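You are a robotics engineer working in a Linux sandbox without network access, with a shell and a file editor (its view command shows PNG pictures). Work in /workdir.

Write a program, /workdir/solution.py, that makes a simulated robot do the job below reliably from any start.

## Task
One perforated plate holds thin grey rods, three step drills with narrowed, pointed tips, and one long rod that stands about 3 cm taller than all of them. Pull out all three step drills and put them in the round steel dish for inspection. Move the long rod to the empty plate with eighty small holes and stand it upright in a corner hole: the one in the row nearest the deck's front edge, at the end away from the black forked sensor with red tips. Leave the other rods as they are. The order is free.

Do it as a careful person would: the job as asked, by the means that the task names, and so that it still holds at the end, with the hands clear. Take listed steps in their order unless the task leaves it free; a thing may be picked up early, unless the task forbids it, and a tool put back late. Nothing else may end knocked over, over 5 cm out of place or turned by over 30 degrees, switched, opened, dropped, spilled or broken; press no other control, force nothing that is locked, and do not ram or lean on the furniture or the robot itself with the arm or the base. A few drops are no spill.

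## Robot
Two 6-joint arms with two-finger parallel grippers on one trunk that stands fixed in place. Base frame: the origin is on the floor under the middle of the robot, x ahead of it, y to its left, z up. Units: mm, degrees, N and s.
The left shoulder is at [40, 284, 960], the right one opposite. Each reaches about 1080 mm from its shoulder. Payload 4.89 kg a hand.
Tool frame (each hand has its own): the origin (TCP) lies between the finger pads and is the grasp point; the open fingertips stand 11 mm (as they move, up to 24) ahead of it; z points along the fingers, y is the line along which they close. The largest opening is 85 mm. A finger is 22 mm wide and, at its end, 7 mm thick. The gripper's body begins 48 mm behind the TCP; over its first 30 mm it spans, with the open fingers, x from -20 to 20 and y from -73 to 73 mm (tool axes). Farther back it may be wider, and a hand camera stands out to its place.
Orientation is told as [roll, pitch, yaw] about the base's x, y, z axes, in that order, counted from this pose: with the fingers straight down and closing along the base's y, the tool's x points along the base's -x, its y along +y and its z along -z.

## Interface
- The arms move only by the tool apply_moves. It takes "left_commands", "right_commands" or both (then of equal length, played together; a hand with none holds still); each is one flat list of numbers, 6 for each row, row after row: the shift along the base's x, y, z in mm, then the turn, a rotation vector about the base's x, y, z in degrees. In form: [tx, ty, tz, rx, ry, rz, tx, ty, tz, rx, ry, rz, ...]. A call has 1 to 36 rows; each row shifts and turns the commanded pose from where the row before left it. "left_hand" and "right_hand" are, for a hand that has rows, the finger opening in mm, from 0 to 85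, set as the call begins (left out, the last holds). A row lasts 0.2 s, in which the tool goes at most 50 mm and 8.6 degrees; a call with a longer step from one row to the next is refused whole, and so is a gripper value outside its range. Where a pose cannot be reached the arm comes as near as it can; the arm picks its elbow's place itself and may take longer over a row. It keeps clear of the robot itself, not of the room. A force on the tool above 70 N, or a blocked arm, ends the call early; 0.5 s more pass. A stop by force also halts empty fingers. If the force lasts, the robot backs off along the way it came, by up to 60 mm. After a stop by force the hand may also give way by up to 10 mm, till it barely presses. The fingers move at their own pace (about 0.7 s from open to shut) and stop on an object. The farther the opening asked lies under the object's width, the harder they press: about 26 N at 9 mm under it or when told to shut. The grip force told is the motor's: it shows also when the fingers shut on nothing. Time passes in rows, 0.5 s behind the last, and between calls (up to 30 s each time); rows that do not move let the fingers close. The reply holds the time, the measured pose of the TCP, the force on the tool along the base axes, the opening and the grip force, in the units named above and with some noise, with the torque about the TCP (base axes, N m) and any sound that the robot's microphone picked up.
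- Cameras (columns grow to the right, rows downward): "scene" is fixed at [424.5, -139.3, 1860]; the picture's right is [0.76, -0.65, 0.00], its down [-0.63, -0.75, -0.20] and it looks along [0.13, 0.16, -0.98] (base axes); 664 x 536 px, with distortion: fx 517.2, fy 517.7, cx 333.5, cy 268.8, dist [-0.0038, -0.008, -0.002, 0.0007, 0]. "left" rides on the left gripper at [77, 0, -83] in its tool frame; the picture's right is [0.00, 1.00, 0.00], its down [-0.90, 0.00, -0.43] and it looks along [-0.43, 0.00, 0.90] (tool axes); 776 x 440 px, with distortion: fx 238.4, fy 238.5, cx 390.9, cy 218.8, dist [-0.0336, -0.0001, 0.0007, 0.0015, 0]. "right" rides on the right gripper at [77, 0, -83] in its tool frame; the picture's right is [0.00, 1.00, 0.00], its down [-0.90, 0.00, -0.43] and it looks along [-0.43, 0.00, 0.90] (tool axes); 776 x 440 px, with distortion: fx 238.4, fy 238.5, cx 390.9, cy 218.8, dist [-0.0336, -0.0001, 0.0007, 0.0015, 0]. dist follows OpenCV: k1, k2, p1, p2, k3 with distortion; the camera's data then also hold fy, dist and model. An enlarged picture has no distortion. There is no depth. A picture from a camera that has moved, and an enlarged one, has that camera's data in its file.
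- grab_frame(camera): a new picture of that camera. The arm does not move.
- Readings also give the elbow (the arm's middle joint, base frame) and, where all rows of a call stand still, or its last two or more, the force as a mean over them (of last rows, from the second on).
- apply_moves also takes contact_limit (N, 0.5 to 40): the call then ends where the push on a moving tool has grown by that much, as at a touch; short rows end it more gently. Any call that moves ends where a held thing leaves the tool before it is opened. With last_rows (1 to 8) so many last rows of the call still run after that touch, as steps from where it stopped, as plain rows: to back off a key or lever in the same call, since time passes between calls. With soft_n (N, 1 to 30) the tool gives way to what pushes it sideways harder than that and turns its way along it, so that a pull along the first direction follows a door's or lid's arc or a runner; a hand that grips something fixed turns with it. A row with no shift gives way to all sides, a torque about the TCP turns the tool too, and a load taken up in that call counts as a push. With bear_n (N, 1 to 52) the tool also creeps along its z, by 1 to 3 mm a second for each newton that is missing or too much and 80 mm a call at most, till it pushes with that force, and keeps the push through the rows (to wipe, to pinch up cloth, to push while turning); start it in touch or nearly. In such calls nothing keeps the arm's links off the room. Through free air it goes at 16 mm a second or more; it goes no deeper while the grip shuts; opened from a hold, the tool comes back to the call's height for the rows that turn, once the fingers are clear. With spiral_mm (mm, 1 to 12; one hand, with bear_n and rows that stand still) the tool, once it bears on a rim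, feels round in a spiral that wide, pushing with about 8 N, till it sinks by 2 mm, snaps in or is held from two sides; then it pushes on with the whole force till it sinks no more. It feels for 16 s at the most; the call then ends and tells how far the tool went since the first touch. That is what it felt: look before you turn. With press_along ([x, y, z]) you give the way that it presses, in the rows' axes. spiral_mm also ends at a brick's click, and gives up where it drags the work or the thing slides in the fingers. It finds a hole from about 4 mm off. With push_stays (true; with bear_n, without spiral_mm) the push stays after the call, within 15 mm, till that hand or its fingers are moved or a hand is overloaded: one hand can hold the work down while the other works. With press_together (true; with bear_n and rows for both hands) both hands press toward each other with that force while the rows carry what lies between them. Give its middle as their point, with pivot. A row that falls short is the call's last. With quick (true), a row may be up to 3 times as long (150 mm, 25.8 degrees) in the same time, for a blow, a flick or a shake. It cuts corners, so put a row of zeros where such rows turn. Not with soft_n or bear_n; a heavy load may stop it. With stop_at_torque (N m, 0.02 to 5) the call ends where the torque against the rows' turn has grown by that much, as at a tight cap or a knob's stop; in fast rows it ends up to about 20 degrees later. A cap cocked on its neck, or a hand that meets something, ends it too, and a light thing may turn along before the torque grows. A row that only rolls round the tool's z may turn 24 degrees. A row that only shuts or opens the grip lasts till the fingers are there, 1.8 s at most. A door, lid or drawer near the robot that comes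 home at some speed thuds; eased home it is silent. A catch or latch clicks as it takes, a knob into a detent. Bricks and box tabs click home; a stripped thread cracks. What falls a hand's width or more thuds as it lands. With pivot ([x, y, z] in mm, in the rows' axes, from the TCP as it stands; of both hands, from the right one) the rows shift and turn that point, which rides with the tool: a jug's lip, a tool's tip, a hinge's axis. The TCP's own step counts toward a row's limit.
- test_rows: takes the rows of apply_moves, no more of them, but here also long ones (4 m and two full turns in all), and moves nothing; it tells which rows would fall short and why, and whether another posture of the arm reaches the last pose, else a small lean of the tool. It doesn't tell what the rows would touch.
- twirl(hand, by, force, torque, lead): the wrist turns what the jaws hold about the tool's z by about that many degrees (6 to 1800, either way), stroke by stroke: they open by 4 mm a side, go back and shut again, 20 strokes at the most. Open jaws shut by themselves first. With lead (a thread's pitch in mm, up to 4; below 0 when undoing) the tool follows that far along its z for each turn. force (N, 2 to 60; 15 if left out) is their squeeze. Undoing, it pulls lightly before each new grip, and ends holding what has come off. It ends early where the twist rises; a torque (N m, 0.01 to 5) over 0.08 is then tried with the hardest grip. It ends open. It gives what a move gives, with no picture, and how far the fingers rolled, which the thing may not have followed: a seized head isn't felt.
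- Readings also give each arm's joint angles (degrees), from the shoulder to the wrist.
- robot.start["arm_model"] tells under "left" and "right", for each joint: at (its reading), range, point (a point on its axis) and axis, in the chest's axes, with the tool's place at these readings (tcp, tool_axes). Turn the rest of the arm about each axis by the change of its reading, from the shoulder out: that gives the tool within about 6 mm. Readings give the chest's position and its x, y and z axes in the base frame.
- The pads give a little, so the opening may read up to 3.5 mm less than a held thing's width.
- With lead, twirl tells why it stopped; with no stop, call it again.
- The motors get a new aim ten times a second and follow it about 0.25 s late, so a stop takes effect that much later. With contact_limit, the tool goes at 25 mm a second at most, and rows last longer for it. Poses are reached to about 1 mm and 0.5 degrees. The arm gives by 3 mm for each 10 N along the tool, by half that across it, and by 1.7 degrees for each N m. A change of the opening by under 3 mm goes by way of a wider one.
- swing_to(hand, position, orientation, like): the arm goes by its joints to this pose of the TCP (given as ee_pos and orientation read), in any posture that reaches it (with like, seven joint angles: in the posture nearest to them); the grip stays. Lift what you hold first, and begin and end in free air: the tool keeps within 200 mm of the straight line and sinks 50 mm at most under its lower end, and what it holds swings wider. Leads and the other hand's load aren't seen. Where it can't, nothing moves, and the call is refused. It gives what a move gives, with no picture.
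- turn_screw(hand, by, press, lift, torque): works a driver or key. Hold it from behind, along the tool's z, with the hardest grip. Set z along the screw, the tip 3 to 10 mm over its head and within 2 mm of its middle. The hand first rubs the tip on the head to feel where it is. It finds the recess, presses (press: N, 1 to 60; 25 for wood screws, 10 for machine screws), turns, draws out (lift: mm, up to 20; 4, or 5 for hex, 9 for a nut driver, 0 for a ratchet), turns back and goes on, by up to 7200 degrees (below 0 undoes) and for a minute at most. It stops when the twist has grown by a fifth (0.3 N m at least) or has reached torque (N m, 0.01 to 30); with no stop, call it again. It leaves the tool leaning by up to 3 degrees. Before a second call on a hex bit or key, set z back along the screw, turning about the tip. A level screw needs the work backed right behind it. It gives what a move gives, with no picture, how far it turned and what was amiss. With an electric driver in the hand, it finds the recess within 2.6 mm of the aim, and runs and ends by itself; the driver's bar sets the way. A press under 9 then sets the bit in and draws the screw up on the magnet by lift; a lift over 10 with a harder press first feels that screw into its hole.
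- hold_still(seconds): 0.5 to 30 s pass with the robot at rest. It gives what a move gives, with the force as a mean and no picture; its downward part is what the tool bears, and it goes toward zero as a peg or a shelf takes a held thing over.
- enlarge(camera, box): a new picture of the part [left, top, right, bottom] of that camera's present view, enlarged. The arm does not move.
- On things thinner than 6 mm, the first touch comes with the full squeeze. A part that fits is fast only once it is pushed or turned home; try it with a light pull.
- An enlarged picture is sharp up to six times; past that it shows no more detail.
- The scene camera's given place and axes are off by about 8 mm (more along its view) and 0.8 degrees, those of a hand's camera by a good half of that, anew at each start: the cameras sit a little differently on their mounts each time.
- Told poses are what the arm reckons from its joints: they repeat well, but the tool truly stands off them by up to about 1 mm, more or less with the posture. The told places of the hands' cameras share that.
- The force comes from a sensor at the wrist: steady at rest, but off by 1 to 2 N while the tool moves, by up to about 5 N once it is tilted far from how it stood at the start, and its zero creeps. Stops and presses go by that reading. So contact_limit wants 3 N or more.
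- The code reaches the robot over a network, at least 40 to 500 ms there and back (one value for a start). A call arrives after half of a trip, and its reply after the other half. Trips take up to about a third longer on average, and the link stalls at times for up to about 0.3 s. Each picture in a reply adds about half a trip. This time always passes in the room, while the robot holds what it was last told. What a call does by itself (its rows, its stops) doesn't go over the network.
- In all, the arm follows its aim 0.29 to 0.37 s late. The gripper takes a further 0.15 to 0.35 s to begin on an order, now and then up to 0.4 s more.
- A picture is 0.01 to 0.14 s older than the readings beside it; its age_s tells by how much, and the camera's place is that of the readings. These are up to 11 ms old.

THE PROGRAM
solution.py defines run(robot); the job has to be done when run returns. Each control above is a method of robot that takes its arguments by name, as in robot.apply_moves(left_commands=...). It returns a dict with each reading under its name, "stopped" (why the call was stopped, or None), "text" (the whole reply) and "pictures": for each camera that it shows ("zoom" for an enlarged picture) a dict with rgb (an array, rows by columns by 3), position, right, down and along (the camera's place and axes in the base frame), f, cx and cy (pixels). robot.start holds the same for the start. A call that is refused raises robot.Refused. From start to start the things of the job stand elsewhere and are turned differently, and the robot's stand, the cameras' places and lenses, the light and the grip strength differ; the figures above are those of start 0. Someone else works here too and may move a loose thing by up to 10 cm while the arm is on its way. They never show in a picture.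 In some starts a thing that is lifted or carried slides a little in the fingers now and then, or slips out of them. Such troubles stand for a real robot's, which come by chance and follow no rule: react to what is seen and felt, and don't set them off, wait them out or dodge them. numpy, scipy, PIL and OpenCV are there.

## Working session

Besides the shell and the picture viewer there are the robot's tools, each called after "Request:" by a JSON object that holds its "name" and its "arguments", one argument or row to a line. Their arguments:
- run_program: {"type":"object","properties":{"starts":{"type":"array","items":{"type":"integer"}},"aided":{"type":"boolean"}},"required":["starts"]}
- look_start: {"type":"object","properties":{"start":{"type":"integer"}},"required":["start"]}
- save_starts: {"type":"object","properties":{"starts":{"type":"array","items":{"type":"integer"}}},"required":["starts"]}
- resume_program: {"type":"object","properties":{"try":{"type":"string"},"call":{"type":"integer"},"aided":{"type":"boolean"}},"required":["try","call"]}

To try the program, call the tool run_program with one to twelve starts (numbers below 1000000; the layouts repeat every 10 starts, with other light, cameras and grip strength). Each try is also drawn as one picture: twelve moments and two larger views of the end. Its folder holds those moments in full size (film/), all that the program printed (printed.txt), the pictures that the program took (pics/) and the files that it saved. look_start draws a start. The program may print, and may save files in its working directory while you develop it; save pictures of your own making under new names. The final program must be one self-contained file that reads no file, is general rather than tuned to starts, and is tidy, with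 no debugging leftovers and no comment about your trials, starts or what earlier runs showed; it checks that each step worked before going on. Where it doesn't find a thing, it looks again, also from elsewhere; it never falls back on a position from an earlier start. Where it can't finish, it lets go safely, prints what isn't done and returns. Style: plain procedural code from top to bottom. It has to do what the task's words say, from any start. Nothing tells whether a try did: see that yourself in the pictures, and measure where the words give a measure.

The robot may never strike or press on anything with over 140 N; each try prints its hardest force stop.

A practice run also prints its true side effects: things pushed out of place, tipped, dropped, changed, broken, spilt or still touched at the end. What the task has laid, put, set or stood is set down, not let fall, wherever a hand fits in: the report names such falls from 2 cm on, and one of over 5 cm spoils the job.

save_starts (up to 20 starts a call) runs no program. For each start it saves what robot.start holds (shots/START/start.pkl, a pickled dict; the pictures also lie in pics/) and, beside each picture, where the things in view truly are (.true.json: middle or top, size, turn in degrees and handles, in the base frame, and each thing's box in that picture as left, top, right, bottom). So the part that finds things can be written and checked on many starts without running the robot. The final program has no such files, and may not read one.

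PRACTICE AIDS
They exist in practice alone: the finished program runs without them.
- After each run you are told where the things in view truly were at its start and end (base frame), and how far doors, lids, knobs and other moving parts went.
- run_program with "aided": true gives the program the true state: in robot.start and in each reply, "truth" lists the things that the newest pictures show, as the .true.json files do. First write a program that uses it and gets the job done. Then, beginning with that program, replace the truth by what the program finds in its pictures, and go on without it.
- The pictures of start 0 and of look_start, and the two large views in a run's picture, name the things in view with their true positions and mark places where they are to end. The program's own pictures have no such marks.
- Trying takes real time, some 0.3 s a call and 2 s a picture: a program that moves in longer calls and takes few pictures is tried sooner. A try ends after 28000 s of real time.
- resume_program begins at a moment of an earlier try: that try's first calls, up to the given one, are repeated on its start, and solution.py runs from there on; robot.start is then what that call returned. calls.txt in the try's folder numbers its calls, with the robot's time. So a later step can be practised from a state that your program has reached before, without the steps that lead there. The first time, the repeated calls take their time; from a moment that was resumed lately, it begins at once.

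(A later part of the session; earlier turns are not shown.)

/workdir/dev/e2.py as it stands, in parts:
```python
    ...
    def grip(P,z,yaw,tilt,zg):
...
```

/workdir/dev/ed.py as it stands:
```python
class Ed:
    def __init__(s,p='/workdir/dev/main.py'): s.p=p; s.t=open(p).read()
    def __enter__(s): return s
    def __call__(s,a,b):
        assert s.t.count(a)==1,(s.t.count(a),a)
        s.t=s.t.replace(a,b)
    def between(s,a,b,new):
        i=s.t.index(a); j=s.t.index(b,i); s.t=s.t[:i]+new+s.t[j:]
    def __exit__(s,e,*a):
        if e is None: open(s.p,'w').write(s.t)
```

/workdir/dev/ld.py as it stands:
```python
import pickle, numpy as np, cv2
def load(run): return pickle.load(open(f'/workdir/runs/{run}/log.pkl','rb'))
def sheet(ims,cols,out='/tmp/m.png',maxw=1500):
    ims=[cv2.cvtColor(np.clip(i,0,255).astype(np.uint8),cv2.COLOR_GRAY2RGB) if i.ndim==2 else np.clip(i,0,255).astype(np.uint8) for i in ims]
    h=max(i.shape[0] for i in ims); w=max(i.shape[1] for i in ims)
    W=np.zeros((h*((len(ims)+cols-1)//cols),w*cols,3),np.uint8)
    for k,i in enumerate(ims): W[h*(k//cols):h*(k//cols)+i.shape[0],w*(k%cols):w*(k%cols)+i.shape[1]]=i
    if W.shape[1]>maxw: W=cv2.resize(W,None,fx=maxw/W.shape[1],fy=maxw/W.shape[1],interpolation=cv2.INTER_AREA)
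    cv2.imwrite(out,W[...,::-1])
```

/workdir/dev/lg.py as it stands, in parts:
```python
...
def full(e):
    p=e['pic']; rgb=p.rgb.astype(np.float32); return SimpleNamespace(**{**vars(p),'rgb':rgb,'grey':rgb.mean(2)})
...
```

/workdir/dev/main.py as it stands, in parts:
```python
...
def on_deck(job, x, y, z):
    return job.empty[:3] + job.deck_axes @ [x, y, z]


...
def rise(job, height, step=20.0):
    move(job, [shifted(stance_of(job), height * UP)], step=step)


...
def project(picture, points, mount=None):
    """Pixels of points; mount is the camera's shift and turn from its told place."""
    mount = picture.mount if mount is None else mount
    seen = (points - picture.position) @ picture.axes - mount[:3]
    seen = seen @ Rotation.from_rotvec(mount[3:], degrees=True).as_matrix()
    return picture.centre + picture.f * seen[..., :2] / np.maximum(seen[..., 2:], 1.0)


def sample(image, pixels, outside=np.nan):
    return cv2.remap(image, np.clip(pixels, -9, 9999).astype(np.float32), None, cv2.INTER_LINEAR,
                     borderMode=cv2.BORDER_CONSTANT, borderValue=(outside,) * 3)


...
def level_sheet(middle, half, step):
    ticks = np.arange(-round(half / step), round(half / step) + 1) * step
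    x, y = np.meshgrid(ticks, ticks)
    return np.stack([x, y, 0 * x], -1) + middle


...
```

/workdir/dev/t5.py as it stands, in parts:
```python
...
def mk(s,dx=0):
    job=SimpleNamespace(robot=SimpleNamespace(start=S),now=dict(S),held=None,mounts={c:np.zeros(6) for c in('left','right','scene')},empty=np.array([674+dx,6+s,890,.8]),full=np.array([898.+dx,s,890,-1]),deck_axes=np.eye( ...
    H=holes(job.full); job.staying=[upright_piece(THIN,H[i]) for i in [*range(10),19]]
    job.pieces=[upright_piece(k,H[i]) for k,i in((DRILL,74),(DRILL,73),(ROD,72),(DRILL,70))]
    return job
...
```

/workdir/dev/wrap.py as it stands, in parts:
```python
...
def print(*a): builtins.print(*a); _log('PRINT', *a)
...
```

Request:
{"name": "run_program", "arguments": {
  "starts": [100,101,102,103,104,105,106,107,108,109]
}}

```text
start 100: the program crashed; ended at 0 s after 0 calls; force stops 0; side effects: none; picture: runs/009_start100/film.png
truly, at the start (base frame, mm): step drill middle [958.0, -79.0, 906.0], turned 10.0 degrees; weighing dish middle [420.0, -121.0, 820.0], turned 38.0 degrees; step drill middle [959.0, -10.0, 906.0], turned -90.0 degrees; step drill middle [958.0, -27.0, 906.0], turned -40.0 degrees; long carbide rod middle [958.0, -44.0, 924.0], turned -90.0 degrees; plate D row 1 hole 10 top [614.0, -72.0, 865.0], turned -89.0 degrees; green start button middle [536.0, -385.0, 850.0], slid to -0.0 (shut 0.0, open 4.0); black stop button middle [536.0, -435.0, 850.0], slid to -0.0 (shut 0.0, open 4.0); thin carbide rod middle [836.0, -76.0, 907.0], turned -117.0 degrees; eighty-hole perforated plate middle [674.0, 6.0, 876.0], turned -89.0 degrees; thin carbide rod middle [836.0, -59.0, 907.0], turned -154.0 degrees; blue count clear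 button middle [536.0, -485.0, 850.0], slid to -0.0 (shut 0.0, open 4.0); thin carbide rod middle [836.0, -42.0, 907.0], turned 169.0 degrees; thin carbide rod middle [837.0, -25.0, 907.0], turned 132.0 degrees; thin carbide rod middle [837.0, -8.0, 907.0], turned 95.0 degrees; thin carbide rod middle [837.0, 9.0, 907.0], turned 58.0 degrees
truly, at the end (base frame, mm): step drill middle [958.0, -79.0, 906.0], turned 10.0 degrees; weighing dish middle [420.0, -121.0, 820.0], turned 38.0 degrees; step drill middle [959.0, -10.0, 906.0], turned -90.0 degrees; step drill middle [958.0, -27.0, 906.0], turned -40.0 degrees; long carbide rod middle [958.0, -44.0, 924.0], turned -90.0 degrees; plate D row 1 hole 10 top [614.0, -72.0, 865.0], turned -89.0 degrees; green start button middle [536.0, -385.0, 850.0], slid to -0.0 (shut 0.0, open 4.0); black stop button middle [536.0, -435.0, 850.0], slid to -0.0 (shut 0.0, open 4.0); thin carbide rod middle [836.0, -76.0, 907.0], turned -117.0 degrees; eighty-hole perforated plate middle [674.0, 6.0, 876.0], turned -89.0 degrees; thin carbide rod middle [836.0, -59.0, 907.0], turned -154.0 degrees; blue count clear button middle [536.0, -485.0, 850.0], slid to -0.0 (shut 0.0, open 4.0); thin carbide rod middle [836.0, -42.0, 907.0], turned 169.0 degrees; thin carbide rod middle [837.0, -25.0, 907.0], turned 132.0 degrees; thin carbide rod middle [837.0, -8.0, 907.0], turned 95.0 degrees; thin carbide rod middle [837.0, 9.0, 907.0], turned 58.0 degrees
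truly, parts that move: green start button slides from 0 (shut) to 4 (open) mm: -0 at the start, -0 to -0 on the way, -0 at the end; black stop button slides from 0 (shut) to 4 (open) mm: -0 at the start, -0 to -0 on the way, -0 at the end; blue count clear button slides from 0 (shut) to 4 (open) mm: -0 at the start, -0 to -0 on the way, -0 at the end
Traceback (most recent call last):
  File "solution.py", line 1072, in <module>
    for _n in ('pick', 'put_in_dish', 'stand_rod', 'lay_aside', 'check_empty_plate'): _hook(_n, None, True)
                                                                                      ~~~~~^^^^^^^^^^^^^^^^
  File "solution.py", line 1047, in _hook
    f = globals()[name]
        ~~~~~~~~~^^^^^^
KeyError: 'check_empty_plate'

start 101: the program crashed; ended at 0 s after 0 calls; force stops 0; side effects: none; picture: runs/009_start101/film.png
truly, at the start (base frame, mm): step drill middle [958.0, -128.0, 906.0], turned 10.0 degrees; weighing dish middle [419.0, -154.0, 820.0], turned 147.0 degrees; step drill middle [959.0, -60.0, 906.0], turned -90.0 degrees; step drill middle [958.0, -77.0, 906.0], turned -40.0 degrees; long carbide rod middle [958.0, -94.0, 924.0], turned -90.0 degrees; plate D row 1 hole 10 top [614.0, -122.0, 865.0], turned -89.0 degrees; green start button middle [536.0, -435.0, 850.0], slid to -0.0 (shut 0.0, open 4.0); eighty-hole perforated plate middle [674.0, -44.0, 876.0], turned -89.0 degrees; black stop button middle [536.0, -485.0, 850.0], slid to -0.0 (shut 0.0, open 4.0); blue count clear button middle [536.0, -535.0, 850.0], slid to -0.0 (shut 0.0, open 4.0); console emergency stop middle [519.0, -650.0, 935.0], slid to 0.0 (shut 0.0, open 8.0); thin carbide rod middle [838.0, 28.0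, 907.0], turned -90.0 degrees; thin carbide rod middle [838.0, 11.0, 907.0], turned -53.0 degrees; thin carbide rod middle [838.0, -6.0, 907.0], turned -16.0 degrees; thin carbide rod middle [856.0, 28.0, 907.0], turned -90.0 degrees; thin carbide rod middle [838.0, -23.0, 907.0], turned 21.0 degrees
truly, at the end (base frame, mm): step drill middle [958.0, -128.0, 906.0], turned 10.0 degrees; weighing dish middle [419.0, -154.0, 820.0], turned 147.0 degrees; step drill middle [959.0, -60.0, 906.0], turned -90.0 degrees; step drill middle [958.0, -77.0, 906.0], turned -40.0 degrees; long carbide rod middle [958.0, -94.0, 924.0], turned -90.0 degrees; plate D row 1 hole 10 top [614.0, -122.0, 865.0], turned -89.0 degrees; green start button middle [536.0, -435.0, 850.0], slid to -0.0 (shut 0.0, open 4.0); eighty-hole perforated plate middle [674.0, -44.0, 876.0], turned -89.0 degrees; black stop button middle [536.0, -485.0, 850.0], slid to -0.0 (shut 0.0, open 4.0); blue count clear button middle [536.0, -535.0, 850.0], slid to -0.0 (shut 0.0, open 4.0); console emergency stop middle [519.0, -650.0, 935.0], slid to 0.0 (shut 0.0, open 8.0); thin carbide rod middle [838.0, 28.0, 907.0], turned -90.0 degrees; thin carbide rod middle [838.0, 11.0, 907.0], turned -53.0 degrees; thin carbide rod middle [838.0, -6.0, 907.0], turned -16.0 degrees; thin carbide rod middle [856.0, 28.0, 907.0], turned -90.0 degrees; thin carbide rod middle [838.0, -23.0, 907.0], turned 21.0 degrees
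truly, parts that move: green start button slides from 0 (shut) to 4 (open) mm: -0 at the start, -0 to -0 on the way, -0 at the end; black stop button slides from 0 (shut) to 4 (open) mm: -0 at the start, -0 to -0 on the way, -0 at the end; blue count clear button slides from 0 (shut) to 4 (open) mm: -0 at the start, -0 to -0 on the way, -0 at the end; console emergency stop slides from 0 (shut) to 8 (open) mm: 0 at the start, 0 to 0 on the way, 0 at the end
Traceback (most recent call last):
  File "solution.py", line 1072, in <module>
    for _n in ('pick', 'put_in_dish', 'stand_rod', 'lay_aside', 'check_empty_plate'): _hook(_n, None, True)
                                                                                      ~~~~~^^^^^^^^^^^^^^^^
  File "solution.py", line 1047, in _hook
    f = globals()[name]
        ~~~~~~~~~^^^^^^
KeyError: 'check_empty_plate'

start 102: the program crashed; ended at 0 s after 0 calls; force stops 0; side effects: none; picture: runs/009_start102/film.png
truly, at the start (base frame, mm): step drill middle [958.0, -28.0, 906.0], turned 10.0 degrees; weighing dish middle [413.0, 189.0, 820.0], turned 85.0 degrees; step drill middle [959.0, 40.0, 906.0], turned -90.0 degrees; step drill middle [958.0, 23.0, 906.0], turned -40.0 degrees; long carbide rod middle [958.0, 6.0, 924.0], turned -90.0 degrees; plate D row 1 hole 10 top [614.0, -22.0, 865.0], turned -89.0 degrees; green start button middle [536.0, -335.0, 850.0], slid to -0.0 (shut 0.0, open 4.0); black stop button middle [536.0, -385.0, 850.0], slid to -0.0 (shut 0.0, open 4.0); eighty-hole perforated plate middle [674.0, 56.0, 876.0], turned -89.0 degrees; blue count clear button middle [536.0, -435.0, 850.0], slid to -0.0 (shut 0.0, open 4.0); thin carbide rod middle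 [836.0, -26.0, 907.0], turned -117.0 degrees; thin carbide rod middle [836.0, -9.0, 907.0], turned -154.0 degrees; thin carbide rod middle [838.0, 128.0, 907.0], turned -90.0 degrees; thin carbide rod middle [836.0, 8.0, 907.0], turned 169.0 degrees; console emergency stop middle [519.0, -550.0, 935.0], slid to 0.0 (shut 0.0, open 8.0); cell light switch middle [532.0, -506.0, 852.0], turned to 90.0 degrees (shut 0.0, open 90.0)
truly, at the end (base frame, mm): step drill middle [958.0, -28.0, 906.0], turned 10.0 degrees; weighing dish middle [413.0, 189.0, 820.0], turned 85.0 degrees; step drill middle [959.0, 40.0, 906.0], turned -90.0 degrees; step drill middle [958.0, 23.0, 906.0], turned -40.0 degrees; long carbide rod middle [958.0, 6.0, 924.0], turned -90.0 degrees; plate D row 1 hole 10 top [614.0, -22.0, 865.0], turned -89.0 degrees; green start button middle [536.0, -335.0, 850.0], slid to -0.0 (shut 0.0, open 4.0); black stop button middle [536.0, -385.0, 850.0], slid to -0.0 (shut 0.0, open 4.0); eighty-hole perforated plate middle [674.0, 56.0, 876.0], turned -89.0 degrees; blue count clear button middle [536.0, -435.0, 850.0], slid to -0.0 (shut 0.0, open 4.0); thin carbide rod middle [836.0, -26.0, 907.0], turned -117.0 degrees; thin carbide rod middle [836.0, -9.0, 907.0], turned -154.0 degrees; thin carbide rod middle [838.0, 128.0, 907.0], turned -90.0 degrees; thin carbide rod middle [836.0, 8.0, 907.0], turned 169.0 degrees; console emergency stop middle [519.0, -550.0, 935.0], slid to 0.0 (shut 0.0, open 8.0); cell light switch middle [532.0, -506.0, 852.0], turned to 90.0 degrees (shut 0.0, open 90.0)
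truly, parts that move: green start button slides from 0 (shut) to 4 (open) mm: -0 at the start, -0 to -0 on the way, -0 at the end; black stop button slides from 0 (shut) to 4 (open) mm: -0 at the start, -0 to -0 on the way, -0 at the end; blue count clear button slides from 0 (shut) to 4 (open) mm: -0 at the start, -0 to -0 on the way, -0 at the end; console emergency stop slides from 0 (shut) to 8 (open) mm: 0 at the start, 0 to 0 on the way, 0 at the end; cell light switch turns from 0 (shut) to 90 (open) degrees: 90 at the start, 90 to 90 on the way, 90 at the end
Traceback (most recent call last):
  File "solution.py", line 1072, in <module>
    for _n in ('pick', 'put_in_dish', 'stand_rod', 'lay_aside', 'check_empty_plate'): _hook(_n, None, True)
                                                                                      ~~~~~^^^^^^^^^^^^^^^^
  File "solution.py", line 1047, in _hook
    f = globals()[name]
        ~~~~~~~~~^^^^^^
KeyError: 'check_empty_plate'

start 103: the program crashed; ended at 0 s after 0 calls; force stops 0; side effects: none; picture: runs/009_start103/film.png
truly, at the start (base frame, mm): step drill middle [958.0, -79.0, 906.0], turned 10.0 degrees; weighing dish middle [384.0, 21.0, 820.0], turned 70.0 degrees; step drill middle [959.0, -10.0, 906.0], turned -90.0 degrees; step drill middle [958.0, -27.0, 906.0], turned -40.0 degrees; long carbide rod middle [958.0, -44.0, 924.0], turned -90.0 degrees; plate D row 1 hole 10 top [614.0, -72.0, 865.0], turned -89.0 degrees; eighty-hole perforated plate middle [674.0, 6.0, 876.0], turned -89.0 degrees; green start button middle [536.0, -385.0, 850.0], slid to -0.0 (shut 0.0, open 4.0); thin carbide rod middle [838.0, 78.0, 907.0], turned -90.0 degrees; thin carbide rod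 middle [838.0, 61.0, 907.0], turned -53.0 degrees; thin carbide rod middle [856.0, 78.0, 907.0], turned -90.0 degrees; thin carbide rod middle [838.0, 44.0, 907.0], turned -16.0 degrees; cranked gripper jaw middle [823.0, 298.0, 806.0], turned -90.0 degrees; black stop button middle [536.0, -435.0, 850.0], slid to -0.0 (shut 0.0, open 4.0); thin carbide rod middle [838.0, 27.0, 907.0], turned 21.0 degrees; thin carbide rod middle [837.0, 9.0, 907.0], turned 58.0 degrees
truly, at the end (base frame, mm): step drill middle [958.0, -79.0, 906.0], turned 10.0 degrees; weighing dish middle [384.0, 21.0, 820.0], turned 70.0 degrees; step drill middle [959.0, -10.0, 906.0], turned -90.0 degrees; step drill middle [958.0, -27.0, 906.0], turned -40.0 degrees; long carbide rod middle [958.0, -44.0, 924.0], turned -90.0 degrees; plate D row 1 hole 10 top [614.0, -72.0, 865.0], turned -89.0 degrees; eighty-hole perforated plate middle [674.0, 6.0, 876.0], turned -89.0 degrees; green start button middle [536.0, -385.0, 850.0], slid to -0.0 (shut 0.0, open 4.0); thin carbide rod middle [838.0, 78.0, 907.0], turned -90.0 degrees; thin carbide rod middle [838.0, 61.0, 907.0], turned -53.0 degrees; thin carbide rod middle [856.0, 78.0, 907.0], turned -90.0 degrees; thin carbide rod middle [838.0, 44.0, 907.0], turned -16.0 degrees; cranked gripper jaw middle [823.0, 298.0, 806.0], turned -90.0 degrees; black stop button middle [536.0, -435.0, 850.0], slid to -0.0 (shut 0.0, open 4.0); thin carbide rod middle [838.0, 27.0, 907.0], turned 21.0 degrees; thin carbide rod middle [837.0, 9.0, 907.0], turned 58.0 degrees
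truly, parts that move: green start button slides from 0 (shut) to 4 (open) mm: -0 at the start, -0 to -0 on the way, -0 at the end; black stop button slides from 0 (shut) to 4 (open) mm: -0 at the start, -0 to -0 on the way, -0 at the end
Traceback (most recent call last):
  File "solution.py", line 1072, in <module>
    for _n in ('pick', 'put_in_dish', 'stand_rod', 'lay_aside', 'check_empty_plate'): _hook(_n, None, True)
                                                                                      ~~~~~^^^^^^^^^^^^^^^^
  File "solution.py", line 1047, in _hook
    f = globals()[name]
        ~~~~~~~~~^^^^^^
KeyError: 'check_empty_plate'

start 104: the program crashed; ended at 0 s after 0 calls; force stops 0; side effects: none; picture: runs/009_start104/film.png
truly, at the start (base frame, mm): step drill middle [958.0, -79.0, 906.0], turned 10.0 degrees; weighing dish middle [311.0, -33.0, 820.0], turned -21.0 degrees; step drill middle [959.0, -10.0, 906.0], turned -90.0 degrees; step drill middle [958.0, -27.0, 906.0], turned -40.0 degrees; long carbide rod middle [958.0, -44.0, 924.0], turned -90.0 degrees; plate D row 1 hole 10 top [614.0, -72.0, 865.0], turned -89.0 degrees; green start button middle [536.0, -385.0, 850.0], slid to -0.0 (shut 0.0, open 4.0); black stop button middle [536.0, -435.0, 850.0], slid to -0.0 (shut 0.0, open 4.0); eighty-hole perforated plate middle [674.0, 6.0, 876.0], turned -89.0 degrees; blue count clear button middle [536.0, -485.0, 850.0], slid to -0.0 (shut 0.0, open 4.0); thin carbide rod middle [838.0, 78.0, 907.0], turned -90.0 degrees; console emergency stop middle [519.0, -600.0, 935.0], slid to 0.0 (shut 0.0, open 8.0); thin carbide rod middle [838.0, 61.0, 907.0], turned -53.0 degrees; thin carbide rod middle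 [838.0, 44.0, 907.0], turned -16.0 degrees; cell light switch middle [531.0, -556.0, 852.0], turned to 90.0 degrees (shut 0.0, open 90.0); thin carbide rod middle [856.0, 78.0, 907.0], turned -90.0 degrees
truly, at the end (base frame, mm): step drill middle [958.0, -79.0, 906.0], turned 10.0 degrees; weighing dish middle [311.0, -33.0, 820.0], turned -21.0 degrees; step drill middle [959.0, -10.0, 906.0], turned -90.0 degrees; step drill middle [958.0, -27.0, 906.0], turned -40.0 degrees; long carbide rod middle [958.0, -44.0, 924.0], turned -90.0 degrees; plate D row 1 hole 10 top [614.0, -72.0, 865.0], turned -89.0 degrees; green start button middle [536.0, -385.0, 850.0], slid to -0.0 (shut 0.0, open 4.0); black stop button middle [536.0, -435.0, 850.0], slid to -0.0 (shut 0.0, open 4.0); eighty-hole perforated plate middle [674.0, 6.0, 876.0], turned -89.0 degrees; blue count clear button middle [536.0, -485.0, 850.0], slid to -0.0 (shut 0.0, open 4.0); thin carbide rod middle [838.0, 78.0, 907.0], turned -90.0 degrees; console emergency stop middle [519.0, -600.0, 935.0], slid to 0.0 (shut 0.0, open 8.0); thin carbide rod middle [838.0, 61.0, 907.0], turned -53.0 degrees; thin carbide rod middle [838.0, 44.0, 907.0], turned -16.0 degrees; cell light switch middle [531.0, -556.0, 852.0], turned to 90.0 degrees (shut 0.0, open 90.0); thin carbide rod middle [856.0, 78.0, 907.0], turned -90.0 degrees
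truly, parts that move: green start button slides from 0 (shut) to 4 (open) mm: -0 at the start, -0 to -0 on the way, -0 at the end; black stop button slides from 0 (shut) to 4 (open) mm: -0 at the start, -0 to -0 on the way, -0 at the end; blue count clear button slides from 0 (shut) to 4 (open) mm: -0 at the start, -0 to -0 on the way, -0 at the end; console emergency stop slides from 0 (shut) to 8 (open) mm: 0 at the start, 0 to 0 on the way, 0 at the end; cell light switch turns from 0 (shut) to 90 (open) degrees: 90 at the start, 90 to 90 on the way, 90 at the end
Traceback (most recent call last):
  File "solution.py", line 1072, in <module>
    for _n in ('pick', 'put_in_dish', 'stand_rod', 'lay_aside', 'check_empty_plate'): _hook(_n, None, True)
                                                                                      ~~~~~^^^^^^^^^^^^^^^^
  File "solution.py", line 1047, in _hook
    f = globals()[name]
        ~~~~~~~~~^^^^^^
KeyError: 'check_empty_plate'

start 105: the program crashed; ended at 0 s after 0 calls; force stops 0; side effects: none; picture: runs/009_start105/film.png
truly, at the start (base frame, mm): step drill middle [958.0, -129.0, 906.0], turned 10.0 degrees; weighing dish middle [311.0, -28.0, 820.0], turned -73.0 degrees; step drill middle [959.0, -60.0, 906.0], turned -90.0 degrees; step drill middle [958.0, -77.0, 906.0], turned -40.0 degrees; long carbide rod middle [958.0, -94.0, 924.0], turned -90.0 degrees; plate D row 1 hole 10 top [614.0, -122.0, 865.0], turned -89.0 degrees; green start button middle [536.0, -435.0, 850.0], slid to -0.0 (shut 0.0, open 4.0); eighty-hole perforated plate middle [674.0, -44.0, 876.0], turned -89.0 degrees; black stop button middle [536.0, -485.0, 850.0], slid to -0.0 (shut 0.0, open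 4.0); blue count clear button middle [536.0, -535.0, 850.0], slid to -0.0 (shut 0.0, open 4.0); thin carbide rod middle [838.0, 28.0, 907.0], turned -90.0 degrees; thin carbide rod middle [838.0, 11.0, 907.0], turned -53.0 degrees; console emergency stop middle [519.0, -650.0, 935.0], slid to 0.0 (shut 0.0, open 8.0); thin carbide rod middle [838.0, -6.0, 907.0], turned -16.0 degrees; thin carbide rod middle [856.0, 28.0, 907.0], turned -90.0 degrees; thin carbide rod middle [838.0, -23.0, 907.0], turned 21.0 degrees
truly, at the end (base frame, mm): step drill middle [958.0, -129.0, 906.0], turned 10.0 degrees; weighing dish middle [311.0, -28.0, 820.0], turned -73.0 degrees; step drill middle [959.0, -60.0, 906.0], turned -90.0 degrees; step drill middle [958.0, -77.0, 906.0], turned -40.0 degrees; long carbide rod middle [958.0, -94.0, 924.0], turned -90.0 degrees; plate D row 1 hole 10 top [614.0, -122.0, 865.0], turned -89.0 degrees; green start button middle [536.0, -435.0, 850.0], slid to -0.0 (shut 0.0, open 4.0); eighty-hole perforated plate middle [674.0, -44.0, 876.0], turned -89.0 degrees; black stop button middle [536.0, -485.0, 850.0], slid to -0.0 (shut 0.0, open 4.0); blue count clear button middle [536.0, -535.0, 850.0], slid to -0.0 (shut 0.0, open 4.0); thin carbide rod middle [838.0, 28.0, 907.0], turned -90.0 degrees; thin carbide rod middle [838.0, 11.0, 907.0], turned -53.0 degrees; console emergency stop middle [519.0, -650.0, 935.0], slid to 0.0 (shut 0.0, open 8.0); thin carbide rod middle [838.0, -6.0, 907.0], turned -16.0 degrees; thin carbide rod middle [856.0, 28.0, 907.0], turned -90.0 degrees; thin carbide rod middle [838.0, -23.0, 907.0], turned 21.0 degrees
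truly, parts that move: green start button slides from 0 (shut) to 4 (open) mm: -0 at the start, -0 to -0 on the way, -0 at the end; black stop button slides from 0 (shut) to 4 (open) mm: -0 at the start, -0 to -0 on the way, -0 at the end; blue count clear button slides from 0 (shut) to 4 (open) mm: -0 at the start, -0 to -0 on the way, -0 at the end; console emergency stop slides from 0 (shut) to 8 (open) mm: 0 at the start, 0 to 0 on the way, 0 at the end
Traceback (most recent call last):
  File "solution.py", line 1072, in <module>
    for _n in ('pick', 'put_in_dish', 'stand_rod', 'lay_aside', 'check_empty_plate'): _hook(_n, None, True)
                                                                                      ~~~~~^^^^^^^^^^^^^^^^
  File "solution.py", line 1047, in _hook
    f = globals()[name]
        ~~~~~~~~~^^^^^^
KeyError: 'check_empty_plate'

start 106: the program crashed; ended at 0 s after 0 calls; force stops 0; side effects: none; picture: runs/009_start106/film.png
truly, at the start (base frame, mm): step drill middle [958.0, -29.0, 906.0], turned 10.0 degrees; weighing dish middle [348.0, 370.0, 820.0], turned -174.0 degrees; step drill middle [959.0, 40.0, 906.0], turned -90.0 degrees; step drill middle [958.0, 23.0, 906.0], turned -40.0 degrees; long carbide rod middle [958.0, 6.0, 924.0], turned -90.0 degrees; plate D row 1 hole 10 top [614.0, -22.0, 865.0], turned -89.0 degrees; eighty-hole perforated plate middle [674.0, 56.0, 876.0], turned -89.0 degrees; green start button middle [536.0, -335.0, 850.0], slid to -0.0 (shut 0.0, open 4.0); thin carbide rod middle [838.0, 128.0, 907.0], turned -90.0 degrees; thin carbide rod middle [838.0, 111.0, 907.0], turned -53.0 degrees; black stop button middle [536.0, -385.0, 850.0], slid to -0.0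 (shut 0.0, open 4.0); thin carbide rod middle [856.0, 128.0, 907.0], turned -90.0 degrees; thin carbide rod middle [838.0, 94.0, 907.0], turned -16.0 degrees; thin carbide rod middle [838.0, 77.0, 907.0], turned 21.0 degrees; thin carbide rod middle [836.0, -26.0, 907.0], turned -117.0 degrees; thin carbide rod middle [836.0, -9.0, 907.0], turned -154.0 degrees
truly, at the end (base frame, mm): step drill middle [958.0, -29.0, 906.0], turned 10.0 degrees; weighing dish middle [348.0, 370.0, 820.0], turned -174.0 degrees; step drill middle [959.0, 40.0, 906.0], turned -90.0 degrees; step drill middle [958.0, 23.0, 906.0], turned -40.0 degrees; long carbide rod middle [958.0, 6.0, 924.0], turned -90.0 degrees; plate D row 1 hole 10 top [614.0, -22.0, 865.0], turned -89.0 degrees; eighty-hole perforated plate middle [674.0, 56.0, 876.0], turned -89.0 degrees; green start button middle [536.0, -335.0, 850.0], slid to -0.0 (shut 0.0, open 4.0); thin carbide rod middle [838.0, 128.0, 907.0], turned -90.0 degrees; thin carbide rod middle [838.0, 111.0, 907.0], turned -53.0 degrees; black stop button middle [536.0, -385.0, 850.0], slid to -0.0 (shut 0.0, open 4.0); thin carbide rod middle [856.0, 128.0, 907.0], turned -90.0 degrees; thin carbide rod middle [838.0, 94.0, 907.0], turned -16.0 degrees; thin carbide rod middle [838.0, 77.0, 907.0], turned 21.0 degrees; thin carbide rod middle [836.0, -26.0, 907.0], turned -117.0 degrees; thin carbide rod middle [836.0, -9.0, 907.0], turned -154.0 degrees
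truly, parts that move: green start button slides from 0 (shut) to 4 (open) mm: -0 at the start, -0 to -0 on the way, -0 at the end; black stop button slides from 0 (shut) to 4 (open) mm: -0 at the start, -0 to -0 on the way, -0 at the end
Traceback (most recent call last):
  File "solution.py", line 1072, in <module>
    for _n in ('pick', 'put_in_dish', 'stand_rod', 'lay_aside', 'check_empty_plate'): _hook(_n, None, True)
                                                                                      ~~~~~^^^^^^^^^^^^^^^^
  File "solution.py", line 1047, in _hook
    f = globals()[name]
        ~~~~~~~~~^^^^^^
KeyError: 'check_empty_plate'

start 107: the program crashed; ended at 0 s after 0 calls; force stops 0; side effects: none; picture: runs/009_start107/film.png
truly, at the start (base frame, mm): step drill middle [958.0, -79.0, 906.0], turned 10.0 degrees; weighing dish middle [463.0, 22.0, 820.0], turned 36.0 degrees; step drill middle [959.0, -10.0, 906.0], turned -90.0 degrees; step drill middle [958.0, -27.0, 906.0], turned -40.0 degrees; long carbide rod middle [958.0, -44.0, 924.0], turned -90.0 degrees; plate D row 1 hole 10 top [614.0, -72.0, 865.0], turned -89.0 degrees; eighty-hole perforated plate middle [674.0, 6.0, 876.0], turned -89.0 degrees; green start button middle [536.0, -385.0, 850.0], slid to -0.0 (shut 0.0, open 4.0); black stop button middle [536.0, -435.0, 850.0], slid to -0.0 (shut 0.0, open 4.0); blue count clear button middle [536.0, -485.0, 850.0], slid to -0.0 (shut 0.0, open 4.0); console emergency stop middle [519.0, -600.0, 935.0], slid to 0.0 (shut 0.0, open 8.0); thin carbide rod middle [838.0, 78.0, 907.0], turned -90.0 degrees; thin carbide rod middle [838.0, 61.0, 907.0], turned -53.0 degrees; thin carbide rod middle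 [838.0, 44.0, 907.0], turned -16.0 degrees; thin carbide rod middle [838.0, 27.0, 907.0], turned 21.0 degrees; thin carbide rod middle [856.0, 78.0, 907.0], turned -90.0 degrees
truly, at the end (base frame, mm): step drill middle [958.0, -79.0, 906.0], turned 10.0 degrees; weighing dish middle [463.0, 22.0, 820.0], turned 36.0 degrees; step drill middle [959.0, -10.0, 906.0], turned -90.0 degrees; step drill middle [958.0, -27.0, 906.0], turned -40.0 degrees; long carbide rod middle [958.0, -44.0, 924.0], turned -90.0 degrees; plate D row 1 hole 10 top [614.0, -72.0, 865.0], turned -89.0 degrees; eighty-hole perforated plate middle [674.0, 6.0, 876.0], turned -89.0 degrees; green start button middle [536.0, -385.0, 850.0], slid to -0.0 (shut 0.0, open 4.0); black stop button middle [536.0, -435.0, 850.0], slid to -0.0 (shut 0.0, open 4.0); blue count clear button middle [536.0, -485.0, 850.0], slid to -0.0 (shut 0.0, open 4.0); console emergency stop middle [519.0, -600.0, 935.0], slid to 0.0 (shut 0.0, open 8.0); thin carbide rod middle [838.0, 78.0, 907.0], turned -90.0 degrees; thin carbide rod middle [838.0, 61.0, 907.0], turned -53.0 degrees; thin carbide rod middle [838.0, 44.0, 907.0], turned -16.0 degrees; thin carbide rod middle [838.0, 27.0, 907.0], turned 21.0 degrees; thin carbide rod middle [856.0, 78.0, 907.0], turned -90.0 degrees
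truly, parts that move: green start button slides from 0 (shut) to 4 (open) mm: -0 at the start, -0 to -0 on the way, -0 at the end; black stop button slides from 0 (shut) to 4 (open) mm: -0 at the start, -0 to -0 on the way, -0 at the end; blue count clear button slides from 0 (shut) to 4 (open) mm: -0 at the start, -0 to -0 on the way, -0 at the end; console emergency stop slides from 0 (shut) to 8 (open) mm: 0 at the start, 0 to 0 on the way, 0 at the end
Traceback (most recent call last):
  File "solution.py", line 1072, in <module>
    for _n in ('pick', 'put_in_dish', 'stand_rod', 'lay_aside', 'check_empty_plate'): _hook(_n, None, True)
                                                                                      ~~~~~^^^^^^^^^^^^^^^^
  File "solution.py", line 1047, in _hook
    f = globals()[name]
        ~~~~~~~~~^^^^^^
KeyError: 'check_empty_plate'

start 108: the program crashed; ended at 0 s after 0 calls; force stops 0; side effects: none; picture: runs/009_start108/film.png
truly, at the start (base frame, mm): step drill middle [958.0, -129.0, 906.0], turned 10.0 degrees; weighing dish middle [357.0, -157.0, 820.0], turned -70.0 degrees; step drill middle [959.0, -60.0, 906.0], turned -90.0 degrees; step drill middle [958.0, -77.0, 906.0], turned -40.0 degrees; long carbide rod middle [958.0, -94.0, 924.0], turned -90.0 degrees; plate D row 1 hole 10 top [614.0, -122.0, 865.0], turned -89.0 degrees; eighty-hole perforated plate middle [674.0, -44.0, 876.0], turned -89.0 degrees; green start button middle [536.0, -435.0, 850.0], slid to -0.0 (shut 0.0, open 4.0); black stop button middle [536.0, -485.0, 850.0], slid to -0.0 (shut 0.0, open 4.0); thin carbide rod middle [838.0, 28.0, 907.0], turned -90.0 degrees; thin carbide rod middle [838.0, 11.0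, 907.0], turned -53.0 degrees; thin carbide rod middle [856.0, 28.0, 907.0], turned -90.0 degrees; thin carbide rod middle [838.0, -6.0, 907.0], turned -16.0 degrees; cranked gripper jaw middle [823.0, 248.0, 806.0], turned -90.0 degrees; blue count clear button middle [536.0, -535.0, 850.0], slid to -0.0 (shut 0.0, open 4.0); thin carbide rod middle [838.0, -23.0, 907.0], turned 21.0 degrees
truly, at the end (base frame, mm): step drill middle [958.0, -129.0, 906.0], turned 10.0 degrees; weighing dish middle [357.0, -157.0, 820.0], turned -70.0 degrees; step drill middle [959.0, -60.0, 906.0], turned -90.0 degrees; step drill middle [958.0, -77.0, 906.0], turned -40.0 degrees; long carbide rod middle [958.0, -94.0, 924.0], turned -90.0 degrees; plate D row 1 hole 10 top [614.0, -122.0, 865.0], turned -89.0 degrees; eighty-hole perforated plate middle [674.0, -44.0, 876.0], turned -89.0 degrees; green start button middle [536.0, -435.0, 850.0], slid to -0.0 (shut 0.0, open 4.0); black stop button middle [536.0, -485.0, 850.0], slid to -0.0 (shut 0.0, open 4.0); thin carbide rod middle [838.0, 28.0, 907.0], turned -90.0 degrees; thin carbide rod middle [838.0, 11.0, 907.0], turned -53.0 degrees; thin carbide rod middle [856.0, 28.0, 907.0], turned -90.0 degrees; thin carbide rod middle [838.0, -6.0, 907.0], turned -16.0 degrees; cranked gripper jaw middle [823.0, 248.0, 806.0], turned -90.0 degrees; blue count clear button middle [536.0, -535.0, 850.0], slid to -0.0 (shut 0.0, open 4.0); thin carbide rod middle [838.0, -23.0, 907.0], turned 21.0 degrees
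truly, parts that move: green start button slides from 0 (shut) to 4 (open) mm: -0 at the start, -0 to -0 on the way, -0 at the end; black stop button slides from 0 (shut) to 4 (open) mm: -0 at the start, -0 to -0 on the way, -0 at the end; blue count clear button slides from 0 (shut) to 4 (open) mm: -0 at the start, -0 to -0 on the way, -0 at the end
Traceback (most recent call last):
  File "solution.py", line 1072, in <module>
    for _n in ('pick', 'put_in_dish', 'stand_rod', 'lay_aside', 'check_empty_plate'): _hook(_n, None, True)
                                                                                      ~~~~~^^^^^^^^^^^^^^^^
  File "solution.py", line 1047, in _hook
    f = globals()[name]
        ~~~~~~~~~^^^^^^
KeyError: 'check_empty_plate'

start 109: the program crashed; ended at 0 s after 0 calls; force stops 0; side effects: none; picture: runs/009_start109/film.png
truly, at the start (base frame, mm): step drill middle [958.0, -28.0, 906.0], turned 10.0 degrees; weighing dish middle [332.0, 2.0, 820.0], turned -34.0 degrees; step drill middle [959.0, 40.0, 906.0], turned -90.0 degrees; step drill middle [958.0, 23.0, 906.0], turned -40.0 degrees; long carbide rod middle [958.0, 6.0, 924.0], turned -90.0 degrees; plate D row 1 hole 10 top [614.0, -22.0, 865.0], turned -89.0 degrees; green start button middle [536.0, -335.0, 850.0], slid to -0.0 (shut 0.0, open 4.0); eighty-hole perforated plate middle [674.0, 56.0, 876.0], turned -89.0 degrees; black stop button middle [536.0, -385.0, 850.0], slid to -0.0 (shut 0.0, open 4.0); thin carbide rod middle [838.0, 128.0, 907.0], turned -90.0 degrees; thin carbide rod middle [838.0, 111.0, 907.0], turned -53.0 degrees; thin carbide rod middle [838.0, 94.0, 907.0], turned -16.0 degrees; blue count clear button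 middle [536.0, -435.0, 850.0], slid to -0.0 (shut 0.0, open 4.0); thin carbide rod middle [856.0, 128.0, 907.0], turned -90.0 degrees; thin carbide rod middle [838.0, 77.0, 907.0], turned 21.0 degrees; thin carbide rod middle [837.0, 60.0, 907.0], turned 58.0 degrees
truly, at the end (base frame, mm): step drill middle [958.0, -28.0, 906.0], turned 10.0 degrees; weighing dish middle [332.0, 2.0, 820.0], turned -34.0 degrees; step drill middle [959.0, 40.0, 906.0], turned -90.0 degrees; step drill middle [958.0, 23.0, 906.0], turned -40.0 degrees; long carbide rod middle [958.0, 6.0, 924.0], turned -90.0 degrees; plate D row 1 hole 10 top [614.0, -22.0, 865.0], turned -89.0 degrees; green start button middle [536.0, -335.0, 850.0], slid to -0.0 (shut 0.0, open 4.0); eighty-hole perforated plate middle [674.0, 56.0, 876.0], turned -89.0 degrees; black stop button middle [536.0, -385.0, 850.0], slid to -0.0 (shut 0.0, open 4.0); thin carbide rod middle [838.0, 128.0, 907.0], turned -90.0 degrees; thin carbide rod middle [838.0, 111.0, 907.0], turned -53.0 degrees; thin carbide rod middle [838.0, 94.0, 907.0], turned -16.0 degrees; blue count clear button middle [536.0, -435.0, 850.0], slid to -0.0 (shut 0.0, open 4.0); thin carbide rod middle [856.0, 128.0, 907.0], turned -90.0 degrees; thin carbide rod middle [838.0, 77.0, 907.0], turned 21.0 degrees; thin carbide rod middle [837.0, 60.0, 907.0], turned 58.0 degrees
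truly, parts that move: green start button slides from 0 (shut) to 4 (open) mm: -0 at the start, -0 to -0 on the way, -0 at the end; black stop button slides from 0 (shut) to 4 (open) mm: -0 at the start, -0 to -0 on the way, -0 at the end; blue count clear button slides from 0 (shut) to 4 (open) mm: -0 at the start, -0 to -0 on the way, -0 at the end
Traceback (most recent call last):
  File "solution.py", line 1072, in <module>
    for _n in ('pick', 'put_in_dish', 'stand_rod', 'lay_aside', 'check_empty_plate'): _hook(_n, None, True)
                                                                                      ~~~~~^^^^^^^^^^^^^^^^
  File "solution.py", line 1047, in _hook
    f = globals()[name]
        ~~~~~~~~~^^^^^^
KeyError: 'check_empty_plate'
```

```bash
cd /workdir/dev; sed -i "s/'check_empty_plate'/'read_empty_plate'/" wrap.py
cat > build.sh <<'E'
#!/bin/bash
cd /workdir/dev; cat main.py "$@" > ../solution.py; cd /tmp && python - <<'P'
import runpy,dis,builtins,types
g=runpy.run_path('/workdir/solution.py')
def walk(c):
    for i in dis.get_instructions(c):
        if i.opname=='LOAD_GLOBAL' and i.argval not in g and not hasattr(builtins,i.argval): print('UNDEFINED',i.argval,c.co_name)
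    for k in c.co_consts:
        if isinstance(k,types.CodeType): walk(k)
walk(compile(open('/workdir/solution.py').read(),'s','exec')); print('loads')
P
E
chmod +x build.sh; ./build.sh wrap.py; python - <<'E'
import json,glob
seen={}
for s in (0,3,4,7,10,13,14,17):
  for f in glob.glob(f'/workdir/shots/{s}/pics/*.true.json'):
    d=json.load(open(f)); d=d if isinstance(d,list) else d.get('things',d)
    for t in d:
        if 'rod' not in t['name'] and 'drill' not in t['name']: seen.setdefault(t['name'],set()).add((tuple(t.get('centre',t.get('top',[]))),tuple(t.get('size',[]))))
for k,v in seen.items(): print(k,sorted(v)[:3])
E
```

```text
loads
weighing dish [((311.0, -33.0, 820.0), (104.0, 101.0, 41.0)), ((384.0, 21.0, 820.0), (104.0, 101.0, 41.0)), ((420.0, -121.0, 820.0), (104.0, 101.0, 41.0))]
plate D row 1 hole 10 [((614.0, -72.0, 865.0), (12.0, 12.0))]
green start button [((536.0, -385.0, 850.0), ())]
black stop button [((536.0, -435.0, 850.0), ())]
blue count clear button [((536.0, -485.0, 850.0), ())]
console emergency stop [((519.0, -600.0, 935.0), ())]
cell light switch [((531.0, -556.0, 852.0), ())]
eighty-hole perforated plate [((674.0, 6.0, 876.0), (190.0, 150.0, 28.0))]
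main switch [((531.0, -631.0, 852.0), ())]
cranked gripper jaw [((823.0, 298.0, 806.0), (60.0, 68.0, 12.0)), ((865.0, 295.0, 806.0), (59.0, 72.0, 12.0))]
```

```bash
cd /workdir/dev; python - <<'E'
from lg import *
L=load('008_start13'); F=[e for e in L if e['tag']=='survey' and e['camera']=='left' and not e['zoom']]
job=SimpleNamespace(**L[-1]['job']); print(job.empty)
sh=level_sheet(on_deck(job,120,280,-80),200,0.6); ims=[]
for e in F[7:9]:
    p=full(e); p.mount=job.mounts['left']; im=sample(p.rgb,project(p,sh),0.0)
    for x in range(-50,301,50):
        for y in range(100,451,50):
            u,v=((on_deck(job,x,y,-80)-sh[0,0])[:2]/.6).astype(int); cv2.drawMarker(im,(int(u),int(v)),(255,0,0),0,5)
            if x%100==0 and y%100==0: cv2.putText(im,f'{x},{y}',(int(u),int(v)-4),0,.35,(255,255,0))
    ims.append(im)
sheet(ims,2)
E
```

```text
[674.8   5.4 889.5   0.5]
```

View /tmp/m.png

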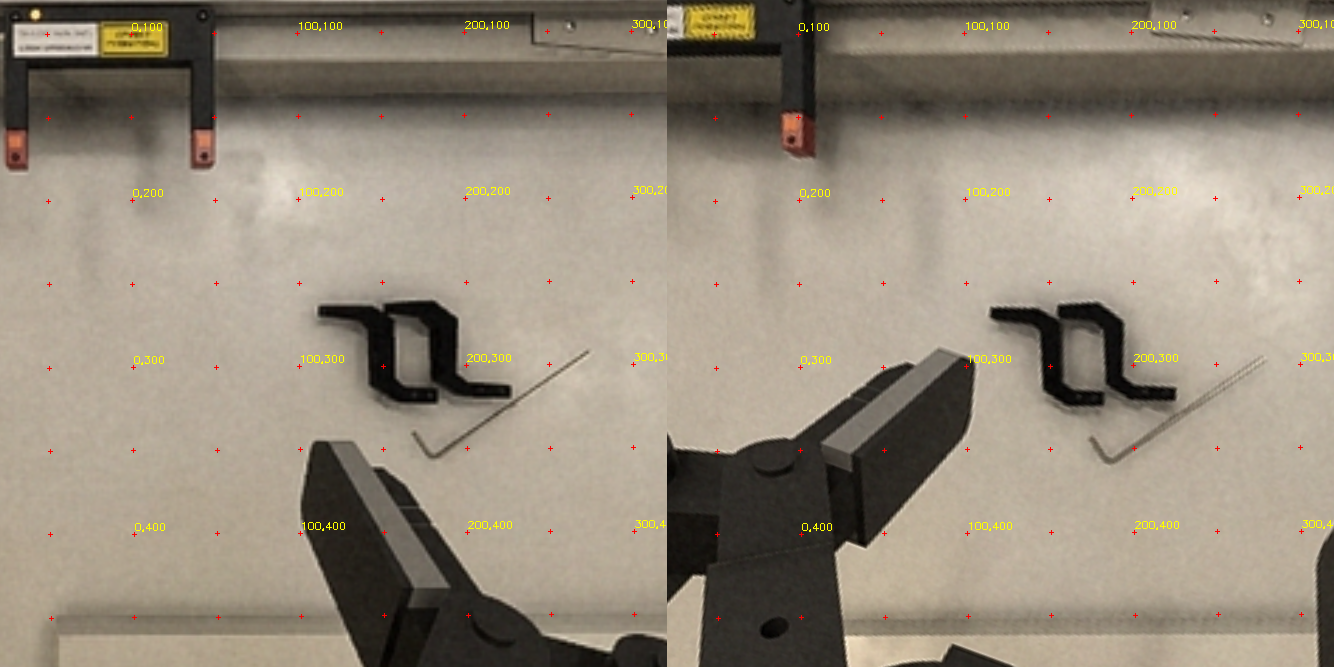

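```bash
cd /workdir/dev; python - <<'E'
from ed import Ed
with Ed() as r:
    r('''            merit = grip.merit + min(room, 4) + 0.05 * room - 2 * strained
''','''            failures = sum(np.linalg.norm(stance[:3] - place) < 7 for place in job.failed_grips)
            merit = grip.merit + min(room, 4) + 0.05 * room - 2 * strained - 3 * failures
''')
    r('''    job.searches = 0
''','''    job.searches = 0
    job.failed_grips.append(stance[:3])
''')
    r('''    rise(job, 70)
''','''    rise(job, 70)
    job.failed_grips.pop()
''')
    r('once_standing=[], cover','once_standing=[], failed_grips=[], cover')
E
./build.sh wrap.py; export OMP_NUM_THREADS=1; sed -i 's/sensor_side=1)/sensor_side=1,failed_grips=[])/' t5.py; timeout 40 python t12.py 0 | head -3
```

```text
loads
tour ok -50 (420, -157)
step drill [875. 348.] 4 [ 875.  348.  926. -176.    0.] slipok placed 3
step drill [956. 290.] 0 [ 955.  289.  927. -180.   -5.] slipok placed 3Traceback (most recent call last):
  File "/workdir/dev/t12.py", line 30, in <module>
    print(msg,flush=True)
    ~~~~~^^^^^^^^^^^^^^^^
BrokenPipeError: [Errno 32] Broken pipe
Exception ignored on flushing sys.stdout:
BrokenPipeError: [Errno 32] Broken pipe
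```

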